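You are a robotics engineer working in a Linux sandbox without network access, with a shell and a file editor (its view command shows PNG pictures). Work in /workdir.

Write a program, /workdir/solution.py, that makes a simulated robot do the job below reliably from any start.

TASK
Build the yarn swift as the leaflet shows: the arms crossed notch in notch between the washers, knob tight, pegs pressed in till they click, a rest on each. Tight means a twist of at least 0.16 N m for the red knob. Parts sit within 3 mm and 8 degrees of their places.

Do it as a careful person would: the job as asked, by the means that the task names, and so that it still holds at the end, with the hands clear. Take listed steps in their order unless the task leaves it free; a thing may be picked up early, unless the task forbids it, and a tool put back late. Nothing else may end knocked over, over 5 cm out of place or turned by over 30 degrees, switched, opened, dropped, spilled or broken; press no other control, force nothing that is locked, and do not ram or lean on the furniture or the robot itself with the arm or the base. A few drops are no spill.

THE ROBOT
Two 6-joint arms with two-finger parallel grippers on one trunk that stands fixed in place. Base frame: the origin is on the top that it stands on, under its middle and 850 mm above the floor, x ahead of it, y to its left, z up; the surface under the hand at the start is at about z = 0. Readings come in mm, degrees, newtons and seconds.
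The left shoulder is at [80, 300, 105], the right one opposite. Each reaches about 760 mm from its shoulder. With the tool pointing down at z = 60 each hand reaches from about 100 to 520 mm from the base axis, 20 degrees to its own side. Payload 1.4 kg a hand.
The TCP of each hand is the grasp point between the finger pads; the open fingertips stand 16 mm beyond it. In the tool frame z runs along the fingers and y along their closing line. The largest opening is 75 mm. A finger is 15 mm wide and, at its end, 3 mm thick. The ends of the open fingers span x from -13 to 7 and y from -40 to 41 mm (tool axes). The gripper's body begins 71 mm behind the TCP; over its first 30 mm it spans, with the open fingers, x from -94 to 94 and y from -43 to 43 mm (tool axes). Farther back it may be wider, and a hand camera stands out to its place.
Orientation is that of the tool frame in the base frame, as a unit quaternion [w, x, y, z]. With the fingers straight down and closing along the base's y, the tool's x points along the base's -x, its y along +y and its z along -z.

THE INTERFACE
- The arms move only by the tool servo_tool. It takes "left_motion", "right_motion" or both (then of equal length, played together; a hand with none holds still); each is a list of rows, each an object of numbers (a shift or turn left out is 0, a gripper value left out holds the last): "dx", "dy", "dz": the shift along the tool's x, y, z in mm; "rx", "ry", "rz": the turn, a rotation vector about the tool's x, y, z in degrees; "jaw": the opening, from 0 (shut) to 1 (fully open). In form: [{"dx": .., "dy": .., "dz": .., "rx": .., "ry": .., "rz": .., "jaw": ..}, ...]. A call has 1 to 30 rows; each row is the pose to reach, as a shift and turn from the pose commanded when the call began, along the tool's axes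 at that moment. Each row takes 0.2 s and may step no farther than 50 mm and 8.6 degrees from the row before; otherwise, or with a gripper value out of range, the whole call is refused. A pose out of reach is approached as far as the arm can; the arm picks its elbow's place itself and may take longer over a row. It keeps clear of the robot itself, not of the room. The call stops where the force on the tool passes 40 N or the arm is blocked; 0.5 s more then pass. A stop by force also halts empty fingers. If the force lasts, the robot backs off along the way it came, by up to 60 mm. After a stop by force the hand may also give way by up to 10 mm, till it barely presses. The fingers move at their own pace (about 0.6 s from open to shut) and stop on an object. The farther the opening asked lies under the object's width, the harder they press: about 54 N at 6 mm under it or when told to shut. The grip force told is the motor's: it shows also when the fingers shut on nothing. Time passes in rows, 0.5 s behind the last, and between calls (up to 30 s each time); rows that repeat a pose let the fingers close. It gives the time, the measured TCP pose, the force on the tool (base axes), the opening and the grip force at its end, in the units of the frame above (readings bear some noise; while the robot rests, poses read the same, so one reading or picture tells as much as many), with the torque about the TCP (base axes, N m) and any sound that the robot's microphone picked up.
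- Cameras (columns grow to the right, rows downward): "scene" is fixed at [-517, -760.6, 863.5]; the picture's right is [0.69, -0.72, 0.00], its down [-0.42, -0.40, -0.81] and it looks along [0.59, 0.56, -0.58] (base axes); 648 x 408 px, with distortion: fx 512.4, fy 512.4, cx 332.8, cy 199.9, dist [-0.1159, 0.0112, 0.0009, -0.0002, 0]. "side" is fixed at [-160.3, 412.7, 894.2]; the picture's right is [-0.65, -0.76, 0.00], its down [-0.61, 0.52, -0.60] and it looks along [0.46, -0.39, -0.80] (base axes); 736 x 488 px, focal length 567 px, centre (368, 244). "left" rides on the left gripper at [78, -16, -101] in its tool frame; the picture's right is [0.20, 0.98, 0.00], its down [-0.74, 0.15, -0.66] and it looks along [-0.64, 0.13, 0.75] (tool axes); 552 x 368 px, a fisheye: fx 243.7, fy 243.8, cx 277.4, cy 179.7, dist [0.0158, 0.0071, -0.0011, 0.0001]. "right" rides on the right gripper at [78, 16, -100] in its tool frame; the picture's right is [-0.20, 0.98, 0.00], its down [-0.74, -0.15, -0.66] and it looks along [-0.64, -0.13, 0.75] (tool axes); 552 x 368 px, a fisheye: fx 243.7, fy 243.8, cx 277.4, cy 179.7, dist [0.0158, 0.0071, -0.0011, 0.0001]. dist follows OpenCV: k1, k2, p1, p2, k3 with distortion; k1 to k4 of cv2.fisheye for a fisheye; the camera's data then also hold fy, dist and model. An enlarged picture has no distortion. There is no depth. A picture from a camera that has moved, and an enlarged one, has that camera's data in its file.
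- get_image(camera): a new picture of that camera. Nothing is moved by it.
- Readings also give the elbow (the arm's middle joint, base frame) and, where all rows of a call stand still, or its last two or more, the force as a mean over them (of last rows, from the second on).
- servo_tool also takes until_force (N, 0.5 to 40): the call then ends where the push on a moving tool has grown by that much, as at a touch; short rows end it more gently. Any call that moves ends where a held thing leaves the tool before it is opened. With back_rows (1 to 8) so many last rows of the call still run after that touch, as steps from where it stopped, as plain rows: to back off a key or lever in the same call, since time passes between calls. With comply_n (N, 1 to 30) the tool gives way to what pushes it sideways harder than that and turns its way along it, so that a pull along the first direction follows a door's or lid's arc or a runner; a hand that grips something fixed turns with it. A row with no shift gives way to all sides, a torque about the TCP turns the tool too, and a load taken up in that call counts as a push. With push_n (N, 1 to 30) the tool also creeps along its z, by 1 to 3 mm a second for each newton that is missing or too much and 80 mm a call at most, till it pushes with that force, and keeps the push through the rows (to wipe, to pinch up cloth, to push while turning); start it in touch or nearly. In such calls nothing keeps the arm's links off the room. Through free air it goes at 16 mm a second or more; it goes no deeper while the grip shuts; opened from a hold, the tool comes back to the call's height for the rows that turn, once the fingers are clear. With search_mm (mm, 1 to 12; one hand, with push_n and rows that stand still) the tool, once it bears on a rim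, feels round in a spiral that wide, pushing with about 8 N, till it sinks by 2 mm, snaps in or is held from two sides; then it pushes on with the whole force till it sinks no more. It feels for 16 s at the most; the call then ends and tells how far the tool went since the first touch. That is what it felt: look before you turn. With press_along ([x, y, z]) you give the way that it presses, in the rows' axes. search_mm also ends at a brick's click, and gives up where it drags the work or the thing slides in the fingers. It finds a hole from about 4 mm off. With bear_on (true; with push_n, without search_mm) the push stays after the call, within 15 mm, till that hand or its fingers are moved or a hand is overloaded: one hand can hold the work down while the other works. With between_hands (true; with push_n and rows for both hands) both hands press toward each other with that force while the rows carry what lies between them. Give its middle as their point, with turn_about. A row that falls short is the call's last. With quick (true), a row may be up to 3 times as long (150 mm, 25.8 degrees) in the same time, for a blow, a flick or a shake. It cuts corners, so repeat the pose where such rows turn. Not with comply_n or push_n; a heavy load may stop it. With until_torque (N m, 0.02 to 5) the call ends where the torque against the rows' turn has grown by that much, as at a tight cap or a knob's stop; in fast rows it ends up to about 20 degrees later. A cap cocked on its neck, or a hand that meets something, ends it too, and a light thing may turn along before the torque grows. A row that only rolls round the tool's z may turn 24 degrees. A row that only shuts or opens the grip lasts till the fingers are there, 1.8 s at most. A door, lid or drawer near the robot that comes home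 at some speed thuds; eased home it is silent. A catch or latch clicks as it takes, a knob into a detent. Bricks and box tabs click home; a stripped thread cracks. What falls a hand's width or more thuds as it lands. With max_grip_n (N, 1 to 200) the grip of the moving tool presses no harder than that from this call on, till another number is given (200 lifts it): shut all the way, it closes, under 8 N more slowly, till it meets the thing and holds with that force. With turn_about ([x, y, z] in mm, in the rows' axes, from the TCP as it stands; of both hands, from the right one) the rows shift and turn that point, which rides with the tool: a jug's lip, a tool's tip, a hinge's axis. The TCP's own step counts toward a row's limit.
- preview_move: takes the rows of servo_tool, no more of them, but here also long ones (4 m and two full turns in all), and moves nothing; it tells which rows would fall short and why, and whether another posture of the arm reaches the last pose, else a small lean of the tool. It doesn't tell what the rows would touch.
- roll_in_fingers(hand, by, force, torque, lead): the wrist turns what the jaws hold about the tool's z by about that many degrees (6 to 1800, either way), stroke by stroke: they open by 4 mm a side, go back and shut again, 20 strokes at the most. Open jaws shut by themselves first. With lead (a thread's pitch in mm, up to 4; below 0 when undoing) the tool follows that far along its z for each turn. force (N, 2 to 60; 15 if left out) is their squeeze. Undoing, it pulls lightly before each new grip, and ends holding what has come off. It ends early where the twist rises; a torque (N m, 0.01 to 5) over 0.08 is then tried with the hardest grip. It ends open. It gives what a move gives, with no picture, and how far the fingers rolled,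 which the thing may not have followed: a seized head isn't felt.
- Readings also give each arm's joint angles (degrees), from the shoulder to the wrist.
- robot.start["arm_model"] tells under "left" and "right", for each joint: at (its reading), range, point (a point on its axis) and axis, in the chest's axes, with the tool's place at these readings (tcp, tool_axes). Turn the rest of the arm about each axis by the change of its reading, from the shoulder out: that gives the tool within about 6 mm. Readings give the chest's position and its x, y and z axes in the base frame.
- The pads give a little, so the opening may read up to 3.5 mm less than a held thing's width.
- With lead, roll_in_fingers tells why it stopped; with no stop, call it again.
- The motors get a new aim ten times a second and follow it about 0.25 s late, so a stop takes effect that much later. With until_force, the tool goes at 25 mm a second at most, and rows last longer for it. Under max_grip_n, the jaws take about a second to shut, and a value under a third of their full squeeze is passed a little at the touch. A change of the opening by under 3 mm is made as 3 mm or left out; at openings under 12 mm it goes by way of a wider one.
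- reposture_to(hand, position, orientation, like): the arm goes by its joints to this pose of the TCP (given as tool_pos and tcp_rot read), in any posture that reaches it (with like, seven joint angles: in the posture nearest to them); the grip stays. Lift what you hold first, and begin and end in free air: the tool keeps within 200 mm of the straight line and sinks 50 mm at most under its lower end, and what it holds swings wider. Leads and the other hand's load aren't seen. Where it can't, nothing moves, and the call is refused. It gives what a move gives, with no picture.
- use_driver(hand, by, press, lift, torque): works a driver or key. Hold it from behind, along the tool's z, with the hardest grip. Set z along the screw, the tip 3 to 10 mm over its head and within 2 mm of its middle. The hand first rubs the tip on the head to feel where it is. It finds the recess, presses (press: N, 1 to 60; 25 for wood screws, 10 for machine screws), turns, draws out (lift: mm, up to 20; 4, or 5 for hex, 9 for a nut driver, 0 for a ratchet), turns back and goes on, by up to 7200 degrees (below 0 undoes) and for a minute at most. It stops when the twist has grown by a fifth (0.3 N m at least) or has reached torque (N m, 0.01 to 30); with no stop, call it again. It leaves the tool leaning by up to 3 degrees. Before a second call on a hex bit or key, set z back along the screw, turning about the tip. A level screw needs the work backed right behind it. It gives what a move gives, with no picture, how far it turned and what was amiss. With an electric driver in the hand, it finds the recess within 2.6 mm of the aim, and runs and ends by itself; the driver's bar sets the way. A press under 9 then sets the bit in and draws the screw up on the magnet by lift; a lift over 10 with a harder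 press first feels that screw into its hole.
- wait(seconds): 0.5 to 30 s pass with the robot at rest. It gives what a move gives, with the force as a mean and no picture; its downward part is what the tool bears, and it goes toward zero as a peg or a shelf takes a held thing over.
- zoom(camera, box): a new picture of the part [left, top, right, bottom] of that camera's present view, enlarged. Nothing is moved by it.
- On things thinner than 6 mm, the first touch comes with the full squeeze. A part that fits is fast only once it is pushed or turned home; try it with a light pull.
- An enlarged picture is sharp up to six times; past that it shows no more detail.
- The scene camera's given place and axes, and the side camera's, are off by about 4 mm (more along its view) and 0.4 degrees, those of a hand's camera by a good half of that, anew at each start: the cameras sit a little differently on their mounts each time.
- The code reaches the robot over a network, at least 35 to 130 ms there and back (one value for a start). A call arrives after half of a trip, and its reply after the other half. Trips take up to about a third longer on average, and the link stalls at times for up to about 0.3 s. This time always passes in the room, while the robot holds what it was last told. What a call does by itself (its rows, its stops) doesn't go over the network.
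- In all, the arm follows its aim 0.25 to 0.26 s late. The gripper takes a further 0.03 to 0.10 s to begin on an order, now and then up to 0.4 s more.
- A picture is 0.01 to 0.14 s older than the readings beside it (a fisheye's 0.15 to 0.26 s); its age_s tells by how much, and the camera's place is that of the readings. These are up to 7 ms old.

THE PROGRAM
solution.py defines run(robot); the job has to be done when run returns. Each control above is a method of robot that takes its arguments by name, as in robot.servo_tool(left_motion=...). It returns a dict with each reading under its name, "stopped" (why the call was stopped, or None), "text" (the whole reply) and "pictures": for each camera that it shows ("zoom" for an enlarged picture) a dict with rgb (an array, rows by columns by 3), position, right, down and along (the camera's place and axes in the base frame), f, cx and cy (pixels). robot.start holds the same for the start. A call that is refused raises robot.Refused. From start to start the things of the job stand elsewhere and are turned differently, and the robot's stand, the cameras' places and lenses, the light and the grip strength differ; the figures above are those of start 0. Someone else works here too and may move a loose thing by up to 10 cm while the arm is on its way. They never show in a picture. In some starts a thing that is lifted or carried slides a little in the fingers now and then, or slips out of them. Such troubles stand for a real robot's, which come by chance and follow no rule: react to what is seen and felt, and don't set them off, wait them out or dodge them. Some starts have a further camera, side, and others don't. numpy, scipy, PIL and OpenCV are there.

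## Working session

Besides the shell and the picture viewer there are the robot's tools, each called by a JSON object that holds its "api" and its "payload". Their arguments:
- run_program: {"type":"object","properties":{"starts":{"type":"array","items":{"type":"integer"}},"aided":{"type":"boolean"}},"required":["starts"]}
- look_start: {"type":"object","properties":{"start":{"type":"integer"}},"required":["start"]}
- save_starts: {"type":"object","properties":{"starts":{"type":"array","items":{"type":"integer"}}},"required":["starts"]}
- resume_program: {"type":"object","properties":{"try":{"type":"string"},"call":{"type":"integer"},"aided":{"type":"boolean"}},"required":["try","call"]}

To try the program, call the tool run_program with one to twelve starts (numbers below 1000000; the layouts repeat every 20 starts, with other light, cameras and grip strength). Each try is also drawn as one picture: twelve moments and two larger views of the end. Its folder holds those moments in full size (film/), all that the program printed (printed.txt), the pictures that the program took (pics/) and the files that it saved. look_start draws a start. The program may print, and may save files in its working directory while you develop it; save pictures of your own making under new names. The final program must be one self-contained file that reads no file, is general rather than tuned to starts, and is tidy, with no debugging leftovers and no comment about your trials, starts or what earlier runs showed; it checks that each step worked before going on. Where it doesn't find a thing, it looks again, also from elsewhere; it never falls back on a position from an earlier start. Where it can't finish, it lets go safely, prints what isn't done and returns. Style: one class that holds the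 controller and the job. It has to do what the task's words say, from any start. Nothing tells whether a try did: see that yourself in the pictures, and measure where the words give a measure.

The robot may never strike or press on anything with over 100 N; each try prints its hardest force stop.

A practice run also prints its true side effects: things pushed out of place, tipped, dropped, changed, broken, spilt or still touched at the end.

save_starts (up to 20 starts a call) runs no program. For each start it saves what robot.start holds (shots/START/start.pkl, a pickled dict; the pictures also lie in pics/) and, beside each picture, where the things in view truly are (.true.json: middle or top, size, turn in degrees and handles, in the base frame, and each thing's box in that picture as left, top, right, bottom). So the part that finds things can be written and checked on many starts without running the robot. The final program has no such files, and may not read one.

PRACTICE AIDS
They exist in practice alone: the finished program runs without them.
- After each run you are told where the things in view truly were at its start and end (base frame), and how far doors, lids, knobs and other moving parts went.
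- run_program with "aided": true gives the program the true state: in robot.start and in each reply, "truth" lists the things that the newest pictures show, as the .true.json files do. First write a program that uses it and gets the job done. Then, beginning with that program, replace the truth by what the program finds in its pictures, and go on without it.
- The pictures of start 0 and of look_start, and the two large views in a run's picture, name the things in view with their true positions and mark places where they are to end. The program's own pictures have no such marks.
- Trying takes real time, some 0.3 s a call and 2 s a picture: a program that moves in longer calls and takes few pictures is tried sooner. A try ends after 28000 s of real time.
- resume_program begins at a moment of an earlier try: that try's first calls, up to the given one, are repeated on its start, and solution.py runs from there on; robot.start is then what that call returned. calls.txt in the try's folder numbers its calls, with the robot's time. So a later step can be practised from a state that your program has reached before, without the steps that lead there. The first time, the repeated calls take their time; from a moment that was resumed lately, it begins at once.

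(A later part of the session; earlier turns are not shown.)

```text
to [ 320 -290  165] t 31.1 {'left_mean force': [0.43, -0.48, -2.18], 'right_mean force': [-2.64, 0.64, -2.48]} ('r', [311.6, -292.2, 159.8], [-2.8, 0.6, -2.5], [0.02, 0.07, 0.0], 75.0, 0.1)
to [ 240 -290  165] t 32.4 {} ('r', [249.8, -290.2, 169.0], [1.9, -1.6, 2.8], [-0.01, -0.09, 0.06], 75.0, 0.1)
to [ 250 -290   80] t 34.0 {'left_mean force': [0.14, -0.32, -2.25], 'right_mean force': [0.26, -0.29, 2.15]} ('r', [251.0, -289.0, 83.3], [0.1, -0.8, 2.9], [0.0, 0.09, 0.03], 75.0, 0.0)

start 5: the program ran to its end; ended at 36 s after 31 calls; force stops 0; side effects: none; picture: runs/021_start5/film.png
truly, at the start (base frame, mm): swift base middle [285.0, -20.0, 50.0], turned 0.0 degrees; dark swift arm middle [321.0, 285.0, 17.0], turned -89.0 degrees; nylon washer middle [225.0, 352.0, 13.0], turned 27.0 degrees; yarn rest middle [284.0, -227.0, 16.0], turned -5.0 degrees; yarn rest middle [265.0, -290.0, 16.0], turned -90.0 degrees; pale swift arm middle [396.0, 286.0, 17.0], turned -89.0 degrees; nylon washer middle [236.0, 284.0, 13.0], turned -89.0 degrees; yarn rest middle [265.0, -354.0, 16.0], turned -90.0 degrees; yarn rest middle [280.0, -434.0, 16.0], turned -134.0 degrees; swift peg middle [345.0, -226.0, 67.0], turned -90.0 degrees; swift peg middle [345.0, -290.0, 67.0], turned -90.0 degrees; swift peg middle [345.0, -354.0, 67.0], turned -90.0 degrees; swift peg middle [345.0, -418.0, 67.0], turned -90.0 degrees; red knob middle [237.0, 194.0, 20.0], turned -89.0 degrees; arm board middle [306.0, 285.0, 4.0], turned -89.0 degrees; peg board middle [305.0, -322.0, 14.0], turned -90.0 degrees
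truly, at the end (base frame, mm): swift base middle [238.0, -100.0, 50.0], turned 1.0 degrees; dark swift arm middle [321.0, 285.0, 17.0], turned -89.0 degrees; nylon washer middle [225.0, 352.0, 13.0], turned 27.0 degrees; yarn rest middle [284.0, -227.0, 16.0], turned -5.0 degrees; yarn rest middle [265.0, -290.0, 16.0], turned -90.0 degrees; pale swift arm middle [396.0, 286.0, 17.0], turned -89.0 degrees; nylon washer middle [236.0, 284.0, 13.0], turned -89.0 degrees; yarn rest middle [265.0, -354.0, 16.0], turned -90.0 degrees; yarn rest middle [280.0, -434.0, 16.0], turned -134.0 degrees; swift peg middle [345.0, -226.0, 67.0], turned -90.0 degrees; swift peg middle [345.0, -290.0, 67.0], turned -90.0 degrees; swift peg middle [345.0, -354.0, 67.0], turned -90.0 degrees; swift peg middle [345.0, -418.0, 67.0], turned -90.0 degrees; red knob middle [237.0, 194.0, 20.0], turned -89.0 degrees; peg board middle [305.0, -322.0, 14.0], turned -90.0 degrees; arm board middle [306.0, 285.0, 4.0], turned -89.0 degrees
truly, parts that move: label printer power switch turns from -7 (shut) to 7 (open) degrees: -7 at the start, -7 to -7 on the way, -7 at the end
0)
to [215 140 168] t 6.0 {'left_mean force': [-3.03, 2.52, -2.95], 'right_mean force': [-0.49, 0.08, -0.21]} ('l', [213.8, 141.2, 166.7], [-2.2, 2.6, -3.3], [-0.03, 0.02, 0.01], 74.9, 0.1)
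to [268  10 150] t 8.2 {'left_mean force': [-2.28, 3.83, -2.87], 'right_mean force': [0.07, 0.2, -0.02]} ('l', [266.8, 18.3, 147.1], [-1.6, 4.0, -3.4], [0.09, 0.0, -0.01], 74.9, 0.2)
to [280 -30 150] t 10.6 {'left_mean force': [-4.27, 4.62, -3.48], 'right_mean force': [-0.01, 0.0, 0.06]} ('l', [279.1, -27.1, 151.8], [-4.0, 4.5, -4.2], [-0.04, -0.1, 0.08], 74.9, 0.1)
to [260 200 150] t 12.9 {} ('l', [265.5, 193.0, 152.2], [2.6, -1.8, 2.1], [-0.07, -0.04, -0.08], 74.9, 0.0)
to [245 275  70] t 14.8 {'left_mean force': [3.12, -0.94, 1.47], 'right_mean force': [0.06, 0.03, 0.01]} ('l', [244.5, 276.7, 71.0], [3.3, -2.1, 1.7], [0.06, 0.09, 0.03], 74.9, 0.0)
to [355 240  90] t 16.7 {'left_mean force': [-3.81, 0.65, -1.44], 'right_mean force': [-0.01, 0.28, 0.2]} ('l', [353.1, 244.1, 87.8], [-4.7, 0.5, -3.0], [0.06, -0.07, 0.05], 74.9, 0.0)
to [300 300 160] t 19.9 {} ('l', [301.5, 297.6, 151.7], [-0.3, -0.8, -2.7], [-0.01, -0.08, -0.05], 74.9, 0.1)
to [ 380 -300  170] t 20.9 {} ('r', [378.1, -295.8, 172.6], [3.0, 0.9, 4.0], [0.06, 0.03, -0.05], 74.9, 0.2)
to [ 230 -300  168] t 23.1 {'left_mean force': [0.95, -0.85, -2.3], 'right_mean force': [2.75, -0.32, 2.06]} ('r', [237.4, -297.8, 166.8], [3.2, 0.0, 1.8], [0.04, -0.06, 0.01], 74.9, 0.1)
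to [ 215 -140  168] t 25.6 {'left_mean force': [1.0, -0.92, -1.89], 'right_mean force': [-2.36, -2.44, -3.04]} ('r', [209.4, -143.9, 167.5], [-2.8, -2.3, -2.6], [-0.04, 0.05, -0.04], 74.9, 0.1)
to [280 -26 145] t 27.8 {'left_mean force': [0.77, -0.81, -2.05], 'right_mean force': [-2.98, -4.29, -2.87]} ('r', [278.2, -30.9, 146.9], [-2.8, -5.5, -2.5], [-0.03, 0.1, 0.05], 74.9, 0.0)
to [ 215 -107  180] t 29.8 {'left_mean force': [0.9, -0.38, -2.25], 'right_mean force': [1.83, 0.44, 2.66]} ('r', [215.4, -107.5, 183.9], [1.2, 1.1, 3.0], [-0.02, 0.07, 0.07], 74.9, 0.1)
to [ 320 -290  165] t 32.6 {'left_mean force': [0.79, -0.39, -2.1], 'right_mean force': [-3.0, 0.37, -3.43]} ('r', [310.9, -289.6, 160.5], [-1.6, 0.4, -3.0], [-0.04, 0.09, -0.01], 74.9, 0.1)
to [ 240 -290  165] t 34.0 {} ('r', [248.2, -290.8, 170.5], [1.0, -1.3, 2.1], [-0.03, -0.1, 0.05], 74.9, 0.1)
to [ 250 -290   80] t 35.6 {'left_mean force': [1.05, -0.53, -1.64], 'right_mean force': [0.93, 2.15, 1.86]} ('r', [246.6, -291.7, 82.4], [1.0, 1.4, 2.6], [-0.03, 0.08, -0.07], 74.9, 0.1)

start 6: the program ran to its end; ended at 33 s after 31 calls; force stops 0; side effects: none; picture: runs/021_start6/film.png
truly, at the start (base frame, mm): swift base middle [285.0, -20.0, 50.0], turned 0.0 degrees; dark swift arm middle [321.0, 300.0, 17.0], turned -93.0 degrees; nylon washer middle [229.0, 340.0, 13.0], turned 113.0 degrees; yarn rest middle [265.0, -226.0, 16.0], turned -90.0 degrees; yarn rest middle [281.0, -296.0, 16.0], turned -177.0 degrees; pale swift arm middle [395.0, 285.0, 17.0], turned -90.0 degrees; nylon washer middle [235.0, 285.0, 13.0], turned -90.0 degrees; yarn rest middle [265.0, -354.0, 16.0], turned -90.0 degrees; yarn rest middle [265.0, -418.0, 16.0], turned -90.0 degrees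; swift peg middle [345.0, -226.0, 67.0], turned -90.0 degrees; swift peg middle [345.0, -290.0, 67.0], turned -90.0 degrees; swift peg middle [345.0, -354.0, 67.0], turned -90.0 degrees; swift peg middle [345.0, -418.0, 67.0], turned -90.0 degrees; red knob middle [235.0, 195.0, 20.0], turned -90.0 degrees; peg board middle [305.0, -322.0, 14.0], turned -90.0 degrees; arm board middle [305.0, 285.0, 4.0], turned -90.0 degrees
truly, at the end (base frame, mm): swift base middle [285.0, -20.0, 50.0], turned 0.0 degrees; dark swift arm middle [321.0, 300.0, 17.0], turned -93.0 degrees; nylon washer middle [229.0, 340.0, 13.0], turned 113.0 degrees; yarn rest middle [265.0, -226.0, 16.0], turned -90.0 degrees; yarn rest middle [281.0, -296.0, 16.0], turned -177.0 degrees; pale swift arm middle [395.0, 285.0, 17.0], turned -90.0 degrees; nylon washer middle [235.0, 285.0, 13.0], turned -90.0 degrees; yarn rest middle [265.0, -354.0, 16.0], turned -90.0 degrees; yarn rest middle [265.0, -418.0, 16.0], turned -90.0 degrees; swift peg middle [345.0, -226.0, 67.0], turned -90.0 degrees; swift peg middle [345.0, -290.0, 67.0], turned -90.0 degrees; swift peg middle [345.0, -354.0, 67.0], turned -90.0 degrees; swift peg middle [345.0, -418.0, 67.0], turned -90.0 degrees; red knob middle [235.0, 195.0, 20.0], turned -90.0 degrees; peg board middle [305.0, -322.0, 14.0], turned -90.0 degrees; arm board middle [305.0, 285.0, 4.0], turned -90.0 degrees
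truly, parts that move: label printer power switch turns from -7 (shut) to 7 (open) degrees: -7 at the start, -7 to -7 on the way, -7 at the end
[215 140 168] t 5.4 {'left_mean force': [-2.4, 3.31, -3.16], 'right_mean force': [0.01, -0.07, -0.05]} ('l', [212.3, 143.2, 167.0], [-1.5, 4.7, -3.4], [-0.05, 0.04, 0.03], 75.0, 0.1)
to [268  10 150] t 7.4 {'left_mean force': [-2.93, 4.52, -3.25], 'right_mean force': [-0.07, -0.32, -0.37]} ('l', [265.0, 17.6, 144.7], [-2.1, 4.1, -3.9], [0.01, 0.1, 0.01], 75.0, 0.1)
to [280 -30 150] t 9.6 {'left_mean force': [-4.61, 4.05, -3.53], 'right_mean force': [-0.13, -0.04, 0.08]} ('l', [277.6, -29.4, 150.0], [-3.6, 4.8, -2.8], [-0.04, -0.07, 0.1], 75.0, 0.1)
to [260 200 150] t 11.9 {} ('l', [263.8, 192.2, 154.8], [2.1, -3.5, 2.4], [-0.06, -0.03, 0.05], 75.0, 0.1)
to [245 275  70] t 13.7 {'left_mean force': [3.11, -1.08, 1.59], 'right_mean force': [-0.22, 0.16, -0.19]} ('l', [245.0, 273.2, 70.2], [2.9, -2.0, 2.3], [0.02, 0.09, 0.03], 75.0, 0.1)
to [355 240  90] t 15.5 {'left_mean force': [-3.55, -0.16, -2.09], 'right_mean force': [-0.06, 0.21, -0.23]} ('l', [351.1, 244.0, 87.3], [-5.9, 0.0, -2.4], [0.06, -0.02, 0.04], 75.0, 0.1)
to [300 300 160] t 18.5 {} ('l', [301.4, 296.7, 152.0], [-1.3, -0.7, -2.7], [0.0, -0.05, -0.07], 75.0, 0.0)
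to [ 380 -300  170] t 19.5 {} ('r', [378.1, -295.6, 173.9], [2.2, -0.1, 4.0], [0.07, -0.01, -0.08], 75.0, 0.0)
to [ 230 -300  168] t 21.7 {'left_mean force': [-0.95, -0.82, -3.02], 'right_mean force': [2.6, 0.31, 2.09]} ('r', [236.2, -297.7, 169.4], [3.2, 0.4, 2.0], [0.06, -0.03, -0.03], 75.0, 0.0)
to [ 215 -140  168] t 23.9 {'left_mean force': [-1.09, -0.14, -3.28], 'right_mean force': [-2.21, -2.87, -2.99]} ('r', [212.1, -143.1, 167.1], [-2.2, -3.6, -2.8], [0.02, 0.05, -0.06], 75.0, 0.1)
to [280 -26 145] t 25.9 {'left_mean force': [-0.69, -0.83, -3.22], 'right_mean force': [-2.93, -4.67, -2.88]} ('r', [279.0, -32.9, 145.5], [-3.3, -5.7, -4.0], [0.01, 0.06, 0.04], 75.0, 0.1)
to [ 215 -107  180] t 27.8 {'left_mean force': [-0.98, -0.64, -3.32], 'right_mean force': [1.94, 0.42, 2.77]} ('r', [215.7, -107.5, 181.0], [2.7, 1.3, 3.1], [-0.07, 0.09, 0.07], 75.0, 0.0)
to [ 320 -290  165] t 30.4 {'left_mean force': [-0.8, -0.95, -3.31], 'right_mean force': [-3.2, 0.35, -3.46]} ('r', [311.6, -290.4, 161.5], [-3.2, 0.5, -3.7], [-0.06, 0.1, 0.05], 75.0, 0.1)
to [ 240 -290  165] t 31.6 {} ('r', [249.2, -287.8, 168.9], [2.0, -2.0, 1.4], [0.03, -0.11, 0.08], 75.0, 0.1)
to [ 250 -290   80] t 33.2 {'left_mean force': [-0.54, -0.37, -2.83], 'right_mean force': [0.53, 1.1, 1.61]} ('r', [249.5, -288.8, 85.4], [0.9, 2.1, 2.7], [0.0, 0.1, 0.01], 75.0, 0.1)

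start 7: the program ran to its end; ended at 33 s after 31 calls; force stops 0; side effects: none; picture: runs/021_start7/film.png
truly, at the start (base frame, mm): swift base middle [275.0, -21.0, 50.0], turned -1.0 degrees; dark swift arm middle [320.0, 285.0, 17.0], turned -90.0 degrees; nylon washer middle [230.0, 348.0, 13.0], turned 2.0 degrees; yarn rest middle [265.0, -226.0, 16.0], turned -90.0 degrees; yarn rest middle [265.0, -290.0, 16.0], turned -90.0 degrees; pale swift arm middle [395.0, 285.0, 17.0], turned -90.0 degrees; nylon washer middle [235.0, 285.0, 13.0], turned -90.0 degrees; yarn rest middle [265.0, -354.0, 16.0], turned -90.0 degrees; yarn rest middle [265.0, -418.0, 16.0], turned -90.0 degrees; swift peg middle [345.0, -226.0, 67.0], turned -90.0 degrees; swift peg middle [345.0, -290.0, 67.0], turned -90.0 degrees; swift peg middle [345.0, -354.0, 67.0], turned -90.0 degrees; swift peg middle [345.0, -418.0, 67.0], turned -90.0 degrees; red knob middle [222.0, 184.0, 20.0], turned -123.0 degrees; peg board middle [305.0, -322.0, 14.0], turned -90.0 degrees; arm board middle [305.0, 285.0, 4.0], turned -90.0 degrees
truly, at the end (base frame, mm): swift base middle [275.0, -21.0, 50.0], turned -1.0 degrees; dark swift arm middle [320.0, 285.0, 17.0], turned -90.0 degrees; nylon washer middle [230.0, 348.0, 13.0], turned 2.0 degrees; yarn rest middle [265.0, -226.0, 16.0], turned -90.0 degrees; yarn rest middle [265.0, -290.0, 16.0], turned -90.0 degrees; pale swift arm middle [395.0, 285.0, 17.0], turned -90.0 degrees; nylon washer middle [235.0, 285.0, 13.0], turned -90.0 degrees; yarn rest middle [265.0, -354.0, 16.0], turned -90.0 degrees; yarn rest middle [265.0, -418.0, 16.0], turned -90.0 degrees; swift peg middle [345.0, -226.0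, 67.0], turned -90.0 degrees; swift peg middle [345.0, -290.0, 67.0], turned -90.0 degrees; swift peg middle [345.0, -354.0, 67.0], turned -90.0 degrees; swift peg middle [345.0, -418.0, 67.0], turned -90.0 degrees; red knob middle [222.0, 184.0, 20.0], turned -123.0 degrees; peg board middle [305.0, -322.0, 14.0], turned -90.0 degrees; arm board middle [305.0, 285.0, 4.0], turned -90.0 degrees
truly, parts that move: label printer power switch turns from -7 (shut) to 7 (open) degrees: -7 at the start, -7 to -7 on the way, -7 at the end
0, 0.1)
to [215 140 168] t 5.5 {'left_mean force': [-2.64, 3.13, -3.2], 'right_mean force': [-0.14, 0.35, -0.21]} ('l', [209.5, 144.5, 166.4], [-2.7, 3.4, -3.5], [-0.03, 0.05, 0.08], 75.0, 0.0)
to [268  10 150] t 7.5 {'left_mean force': [-2.36, 5.06, -3.22], 'right_mean force': [-0.09, 0.17, -0.23]} ('l', [263.8, 17.2, 148.2], [-1.6, 5.6, -3.6], [0.0, 0.1, -0.04], 75.0, 0.1)
to [280 -30 150] t 9.7 {'left_mean force': [-4.41, 4.17, -3.5], 'right_mean force': [0.17, 0.21, 0.11]} ('l', [276.8, -29.3, 150.7], [-4.9, 4.5, -2.8], [-0.03, -0.09, 0.09], 75.0, 0.1)
to [260 200 150] t 11.9 {} ('l', [266.1, 193.5, 151.6], [2.1, -1.2, 3.8], [-0.13, -0.02, 0.0], 75.0, 0.1)
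to [245 275  70] t 13.7 {'left_mean force': [2.8, -1.2, 1.76], 'right_mean force': [-0.16, 0.13, -0.12]} ('l', [244.2, 275.3, 70.5], [3.3, -1.9, 2.2], [0.05, 0.07, 0.05], 75.0, 0.0)
to [355 240  90] t 15.5 {'left_mean force': [-3.44, 1.04, -1.75], 'right_mean force': [-0.31, 0.0, -0.07]} ('l', [352.4, 245.0, 89.4], [-4.7, 1.0, -2.3], [0.05, -0.04, 0.05], 75.0, 0.0)
to [300 300 160] t 18.6 {} ('l', [301.9, 295.9, 150.3], [-0.7, -0.1, -3.6], [-0.05, -0.08, -0.04], 75.0, 0.1)
to [ 380 -300  170] t 19.6 {} ('r', [377.7, -297.2, 173.0], [2.0, -0.2, 3.3], [0.1, -0.07, -0.06], 75.0, 0.0)
to [ 230 -300  168] t 21.8 {'left_mean force': [0.22, -0.95, -3.2], 'right_mean force': [2.44, 0.49, 2.31]} ('r', [235.0, -299.0, 169.5], [3.3, 0.9, 2.2], [0.02, -0.04, -0.02], 75.0, 0.1)
to [ 215 -140  168] t 24.1 {'left_mean force': [0.24, -0.93, -3.23], 'right_mean force': [-3.03, -2.53, -2.64]} ('r', [209.7, -141.8, 166.4], [-1.5, -2.8, -2.8], [0.0, 0.06, -0.05], 75.0, 0.0)
to [280 -26 145] t 26.1 {'left_mean force': [0.13, -0.99, -3.31], 'right_mean force': [-2.9, -4.59, -2.7]} ('r', [277.5, -29.5, 145.7], [-2.6, -4.3, -2.1], [-0.01, 0.06, 0.06], 75.0, 0.1)
to [ 215 -107  180] t 27.9 {'left_mean force': [0.31, -0.68, -2.81], 'right_mean force': [1.99, 1.43, 2.95]} ('r', [215.8, -107.4, 180.7], [2.7, 3.1, 3.0], [0.0, 0.05, 0.1], 75.0, 0.1)
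to [ 320 -290  165] t 30.5 {'left_mean force': [0.21, -0.59, -2.46], 'right_mean force': [-3.4, -0.63, -3.23]} ('r', [312.6, -290.9, 161.0], [-4.4, -0.6, -2.8], [-0.04, 0.07, 0.06], 75.0, 0.0)
to [ 240 -290  165] t 31.7 {} ('r', [247.4, -289.8, 168.8], [1.1, -1.8, 2.8], [0.07, -0.09, 0.09], 75.0, 0.1)
to [ 250 -290   80] t 33.3 {'left_mean force': [0.84, -0.68, -2.51], 'right_mean force': [0.1, -0.22, 1.93]} ('r', [250.8, -289.3, 85.5], [0.1, -0.6, 2.4], [0.0, 0.07, 0.05], 75.0, 0.0)

start 8: the program ran to its end; ended at 34 s after 31 calls; force stops 0; side effects: none; picture: runs/021_start8/film.png
truly, at the start (base frame, mm): swift base middle [276.0, -35.0, 50.0], turned -3.0 degrees; dark swift arm middle [320.0, 285.0, 17.0], turned -90.0 degrees; nylon washer middle [235.0, 375.0, 13.0], turned -90.0 degrees; yarn rest middle [265.0, -226.0, 16.0], turned -90.0 degrees; yarn rest middle [265.0, -290.0, 16.0], turned -90.0 degrees; pale swift arm middle [395.0, 285.0, 17.0], turned -90.0 degrees; nylon washer middle [250.0, 274.0, 13.0], turned -161.0 degrees; yarn rest middle [265.0, -354.0, 16.0], turned -90.0 degrees; yarn rest middle [265.0, -418.0, 16.0], turned -90.0 degrees; swift peg middle [345.0, -226.0, 67.0], turned -90.0 degrees; swift peg middle [345.0, -290.0, 67.0], turned -90.0 degrees; swift peg middle [345.0, -354.0, 67.0], turned -90.0 degrees; swift peg middle [345.0, -418.0, 67.0], turned -90.0 degrees; red knob middle [235.0, 195.0, 20.0], turned -90.0 degrees; peg board middle [305.0, -322.0, 14.0], turned -90.0 degrees; arm board middle [305.0, 285.0, 4.0], turned -90.0 degrees
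truly, at the end (base frame, mm): swift base middle [276.0, -35.0, 50.0], turned -3.0 degrees; dark swift arm middle [320.0, 285.0, 17.0], turned -90.0 degrees; nylon washer middle [235.0, 375.0, 13.0], turned -90.0 degrees; yarn rest middle [265.0, -226.0, 16.0], turned -90.0 degrees; yarn rest middle [265.0, -290.0, 16.0], turned -90.0 degrees; pale swift arm middle [395.0, 285.0, 17.0], turned -90.0 degrees; nylon washer middle [250.0, 274.0, 13.0], turned -161.0 degrees; yarn rest middle [265.0, -354.0, 16.0], turned -90.0 degrees; yarn rest middle [265.0, -418.0, 16.0], turned -90.0 degrees; swift peg middle [345.0, -226.0, 67.0], turned -90.0 degrees; swift peg middle [345.0, -290.0, 67.0], turned -90.0 degrees; swift peg middle [345.0, -354.0, 67.0], turned -90.0 degrees; swift peg middle [345.0, -418.0, 67.0], turned -90.0 degrees; red knob middle [235.0, 195.0, 20.0], turned -90.0 degrees; peg board middle [305.0, -322.0, 14.0], turned -90.0 degrees; arm board middle [305.0, 285.0, 4.0], turned -90.0 degrees
truly, parts that move: label printer power switch turns from -7 (shut) to 7 (open) degrees: -7 at the start, -7 to -7 on the way, -7 at the end
to [215 140 168] t 5.5 {'left_mean force': [-2.83, 2.82, -3.07], 'right_mean force': [-0.13, -0.16, -0.27]} ('l', [209.2, 144.2, 166.4], [-2.7, 3.6, -2.8], [-0.02, 0.03, 0.05], 75.0, 0.1)
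to [268  10 150] t 7.5 {'left_mean force': [-2.32, 4.54, -3.11], 'right_mean force': [-0.13, 0.02, -0.03]} ('l', [263.2, 18.4, 148.3], [-2.7, 4.9, -3.8], [0.06, 0.04, -0.02], 75.0, 0.1)
to [280 -30 150] t 9.8 {'left_mean force': [-4.91, 4.02, -3.57], 'right_mean force': [-0.18, 0.21, 0.0]} ('l', [276.1, -28.4, 151.1], [-5.7, 5.1, -3.6], [-0.01, -0.04, 0.06], 75.0, 0.1)
to [260 200 150] t 12.0 {} ('l', [267.0, 194.4, 154.4], [2.6, -0.2, 2.7], [-0.1, -0.03, 0.0], 75.0, 0.0)
to [245 275  70] t 13.8 {'left_mean force': [2.61, -1.05, 1.83], 'right_mean force': [-0.17, -0.13, 0.04]} ('l', [245.5, 276.2, 72.4], [3.1, -2.2, 3.5], [0.06, 0.05, 0.07], 75.0, 0.1)
to [355 240  90] t 15.6 {'left_mean force': [-4.17, 0.72, -2.24], 'right_mean force': [-0.03, 0.2, 0.12]} ('l', [352.1, 245.7, 87.9], [-5.4, 1.0, -2.9], [0.1, 0.0, 0.09], 75.0, 0.0)
to [300 300 160] t 18.8 {} ('l', [299.5, 297.6, 150.7], [-1.0, -0.1, -3.6], [-0.06, -0.05, -0.07], 75.0, 0.0)
to [ 380 -300  170] t 19.8 {} ('r', [377.9, -295.2, 172.5], [2.6, 0.9, 4.2], [0.05, -0.02, -0.03], 75.0, 0.1)
to [ 230 -300  168] t 21.9 {'left_mean force': [-0.63, -0.38, -3.5], 'right_mean force': [2.6, 0.08, 2.2]} ('r', [235.4, -297.8, 168.6], [3.1, -0.2, 2.0], [0.04, -0.03, 0.0], 75.0, 0.1)
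to [ 215 -140  168] t 24.2 {'left_mean force': [-0.52, -0.21, -3.3], 'right_mean force': [-2.21, -3.0, -2.96]} ('r', [209.6, -143.9, 166.8], [-1.4, -4.1, -2.8], [0.01, 0.08, -0.06], 75.0, 0.1)
to [280 -26 145] t 26.3 {'left_mean force': [-0.6, -0.54, -3.33], 'right_mean force': [-3.15, -5.29, -3.06]} ('r', [278.3, -30.7, 147.3], [-3.3, -5.1, -2.6], [0.02, 0.06, 0.06], 75.0, 0.1)
to [ 215 -107  180] t 28.1 {'left_mean force': [-0.37, -0.07, -2.43], 'right_mean force': [2.53, 0.63, 2.76]} ('r', [215.8, -109.4, 180.5], [2.0, 1.1, 3.2], [-0.01, 0.08, 0.07], 75.0, 0.0)
to [ 320 -290  165] t 30.8 {'left_mean force': [-0.03, -0.24, -2.67], 'right_mean force': [-3.49, -0.02, -2.68]} ('r', [312.3, -289.1, 159.9], [-3.8, 1.0, -3.0], [-0.01, 0.08, 0.05], 75.0, 0.0)
to [ 240 -290  165] t 32.0 {} ('r', [248.7, -291.2, 168.1], [1.5, -2.2, 2.5], [0.01, -0.07, 0.07], 75.0, 0.2)
to [ 250 -290   80] t 33.6 {'left_mean force': [-0.01, -0.09, -2.48], 'right_mean force': [1.26, -1.31, 2.15]} ('r', [248.8, -290.7, 84.2], [1.7, -1.9, 2.2], [0.05, 0.07, 0.1], 75.0, 0.1)

start 9: the program ran to its end; ended at 36 s after 31 calls; force stops 0; side effects: none; picture: runs/021_start9/film.png
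truly, at the start (base frame, mm): swift base middle [285.0, -20.0, 50.0], turned 0.0 degrees; dark swift arm middle [320.0, 285.0, 17.0], turned -90.0 degrees; nylon washer middle [235.0, 375.0, 13.0], turned -90.0 degrees; yarn rest middle [249.0, -231.0, 16.0], turned -88.0 degrees; yarn rest middle [251.0, -295.0, 16.0], turned -88.0 degrees; pale swift arm middle [395.0, 285.0, 17.0], turned -90.0 degrees; nylon washer middle [235.0, 285.0, 13.0], turned -90.0 degrees; yarn rest middle [254.0, -358.0, 16.0], turned -88.0 degrees; yarn rest middle [256.0, -422.0, 16.0], turned -88.0 degrees; swift peg middle [329.0, -227.0, 67.0], turned -88.0 degrees; swift peg middle [331.0, -291.0, 67.0], turned -88.0 degrees; swift peg middle [334.0, -355.0, 67.0], turned -88.0 degrees; swift peg middle [336.0, -419.0, 67.0], turned -88.0 degrees; red knob middle [235.0, 195.0, 20.0], turned -90.0 degrees; arm board middle [305.0, 285.0, 4.0], turned -90.0 degrees; peg board middle [292.0, -325.0, 14.0], turned -88.0 degrees
truly, at the end (base frame, mm): swift base middle [285.0, -20.0, 50.0], turned 0.0 degrees; dark swift arm middle [320.0, 285.0, 17.0], turned -90.0 degrees; nylon washer middle [235.0, 375.0, 13.0], turned -90.0 degrees; yarn rest middle [249.0, -231.0, 16.0], turned -88.0 degrees; yarn rest middle [251.0, -295.0, 16.0], turned -88.0 degrees; pale swift arm middle [395.0, 285.0, 17.0], turned -90.0 degrees; nylon washer middle [235.0, 285.0, 13.0], turned -90.0 degrees; yarn rest middle [254.0, -358.0, 16.0], turned -88.0 degrees; yarn rest middle [256.0, -422.0, 16.0], turned -88.0 degrees; swift peg middle [329.0, -227.0, 67.0], turned -88.0 degrees; swift peg middle [331.0, -291.0, 67.0], turned -88.0 degrees; swift peg middle [334.0, -355.0, 67.0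], turned -88.0 degrees; swift peg middle [336.0, -419.0, 67.0], turned -88.0 degrees; red knob middle [235.0, 195.0, 20.0], turned -90.0 degrees; peg board middle [292.0, -325.0, 14.0], turned -88.0 degrees; arm board middle [305.0, 285.0, 4.0], turned -90.0 degrees
truly, parts that move: label printer power switch turns from -7 (shut) to 7 (open) degrees: -7 at the start, -7 to -7 on the way, -7 at the end
.1)
to [215 140 168] t 5.8 {'left_mean force': [-2.5, 2.98, -3.13], 'right_mean force': [0.23, 0.13, -0.18]} ('l', [211.0, 143.0, 166.4], [-2.7, 3.1, -3.0], [-0.01, 0.08, 0.03], 75.0, 0.1)
to [268  10 150] t 8.0 {'left_mean force': [-2.16, 4.73, -3.12], 'right_mean force': [-0.35, 0.03, -0.06]} ('l', [263.8, 16.6, 150.0], [-2.9, 4.6, -3.7], [-0.02, 0.1, -0.01], 75.0, 0.0)
to [280 -30 150] t 10.4 {'left_mean force': [-5.26, 4.55, -3.53], 'right_mean force': [0.04, -0.01, 0.02]} ('l', [277.9, -28.4, 151.8], [-4.8, 4.6, -3.7], [0.01, -0.09, 0.06], 75.0, 0.1)
to [260 200 150] t 12.7 {} ('l', [265.4, 192.4, 153.9], [1.0, -0.2, 2.1], [-0.1, -0.03, 0.01], 75.0, 0.1)
to [245 275  70] t 14.6 {'left_mean force': [2.7, -0.93, 2.23], 'right_mean force': [-0.13, 0.21, -0.07]} ('l', [245.7, 275.6, 72.3], [2.1, -0.6, 2.0], [0.03, 0.05, 0.05], 75.0, 0.1)
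to [355 240  90] t 16.6 {'left_mean force': [-3.75, 0.79, -2.31], 'right_mean force': [0.16, 0.01, 0.16]} ('l', [352.9, 244.7, 88.4], [-4.3, 0.8, -1.9], [0.04, -0.06, 0.09], 75.0, 0.0)
to [300 300 160] t 19.8 {} ('l', [301.4, 295.9, 152.5], [-0.4, -1.7, -3.2], [-0.06, -0.04, -0.05], 75.0, 0.0)
to [ 380 -300  170] t 21.0 {} ('r', [379.0, -296.7, 172.5], [2.9, 0.7, 2.7], [0.05, 0.06, -0.03], 75.0, 0.2)
to [ 230 -300  168] t 23.2 {'left_mean force': [-0.25, -0.58, -2.99], 'right_mean force': [3.0, 0.06, 2.3]} ('r', [236.8, -298.3, 168.1], [3.7, 0.2, 2.7], [0.07, -0.07, 0.0], 75.0, 0.1)
to [ 215 -140  168] t 25.8 {'left_mean force': [0.03, -0.62, -2.75], 'right_mean force': [-2.69, -2.74, -3.04]} ('r', [208.9, -144.0, 166.8], [-3.0, -2.4, -3.6], [-0.01, 0.06, -0.04], 75.0, 0.0)
to [280 -26 145] t 28.0 {'left_mean force': [0.02, -0.57, -2.92], 'right_mean force': [-3.06, -5.11, -2.97]} ('r', [275.4, -30.9, 146.9], [-2.8, -5.4, -3.3], [0.01, 0.03, 0.02], 75.0, 0.0)
to [ 215 -107  180] t 29.9 {'left_mean force': [-0.23, -0.46, -2.62], 'right_mean force': [1.81, 1.09, 2.83]} ('r', [213.6, -105.9, 181.4], [2.8, 1.8, 2.4], [-0.03, 0.04, 0.04], 75.0, 0.0)
to [ 320 -290  165] t 32.7 {'left_mean force': [0.37, -0.47, -2.17], 'right_mean force': [-3.07, -0.13, -2.62]} ('r', [312.7, -290.4, 161.4], [-3.9, 0.6, -2.9], [0.03, 0.08, 0.03], 75.0, 0.0)
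to [ 240 -290  165] t 34.1 {} ('r', [248.7, -290.7, 168.8], [1.6, -1.9, 2.5], [0.04, -0.1, 0.03], 75.0, 0.2)
to [ 250 -290   80] t 35.8 {'left_mean force': [0.05, -0.42, -1.87], 'right_mean force': [0.64, 0.44, 2.21]} ('r', [249.4, -290.5, 85.3], [0.9, 1.1, 2.2], [0.07, 0.1, 0.02], 75.0, 0.1)
```

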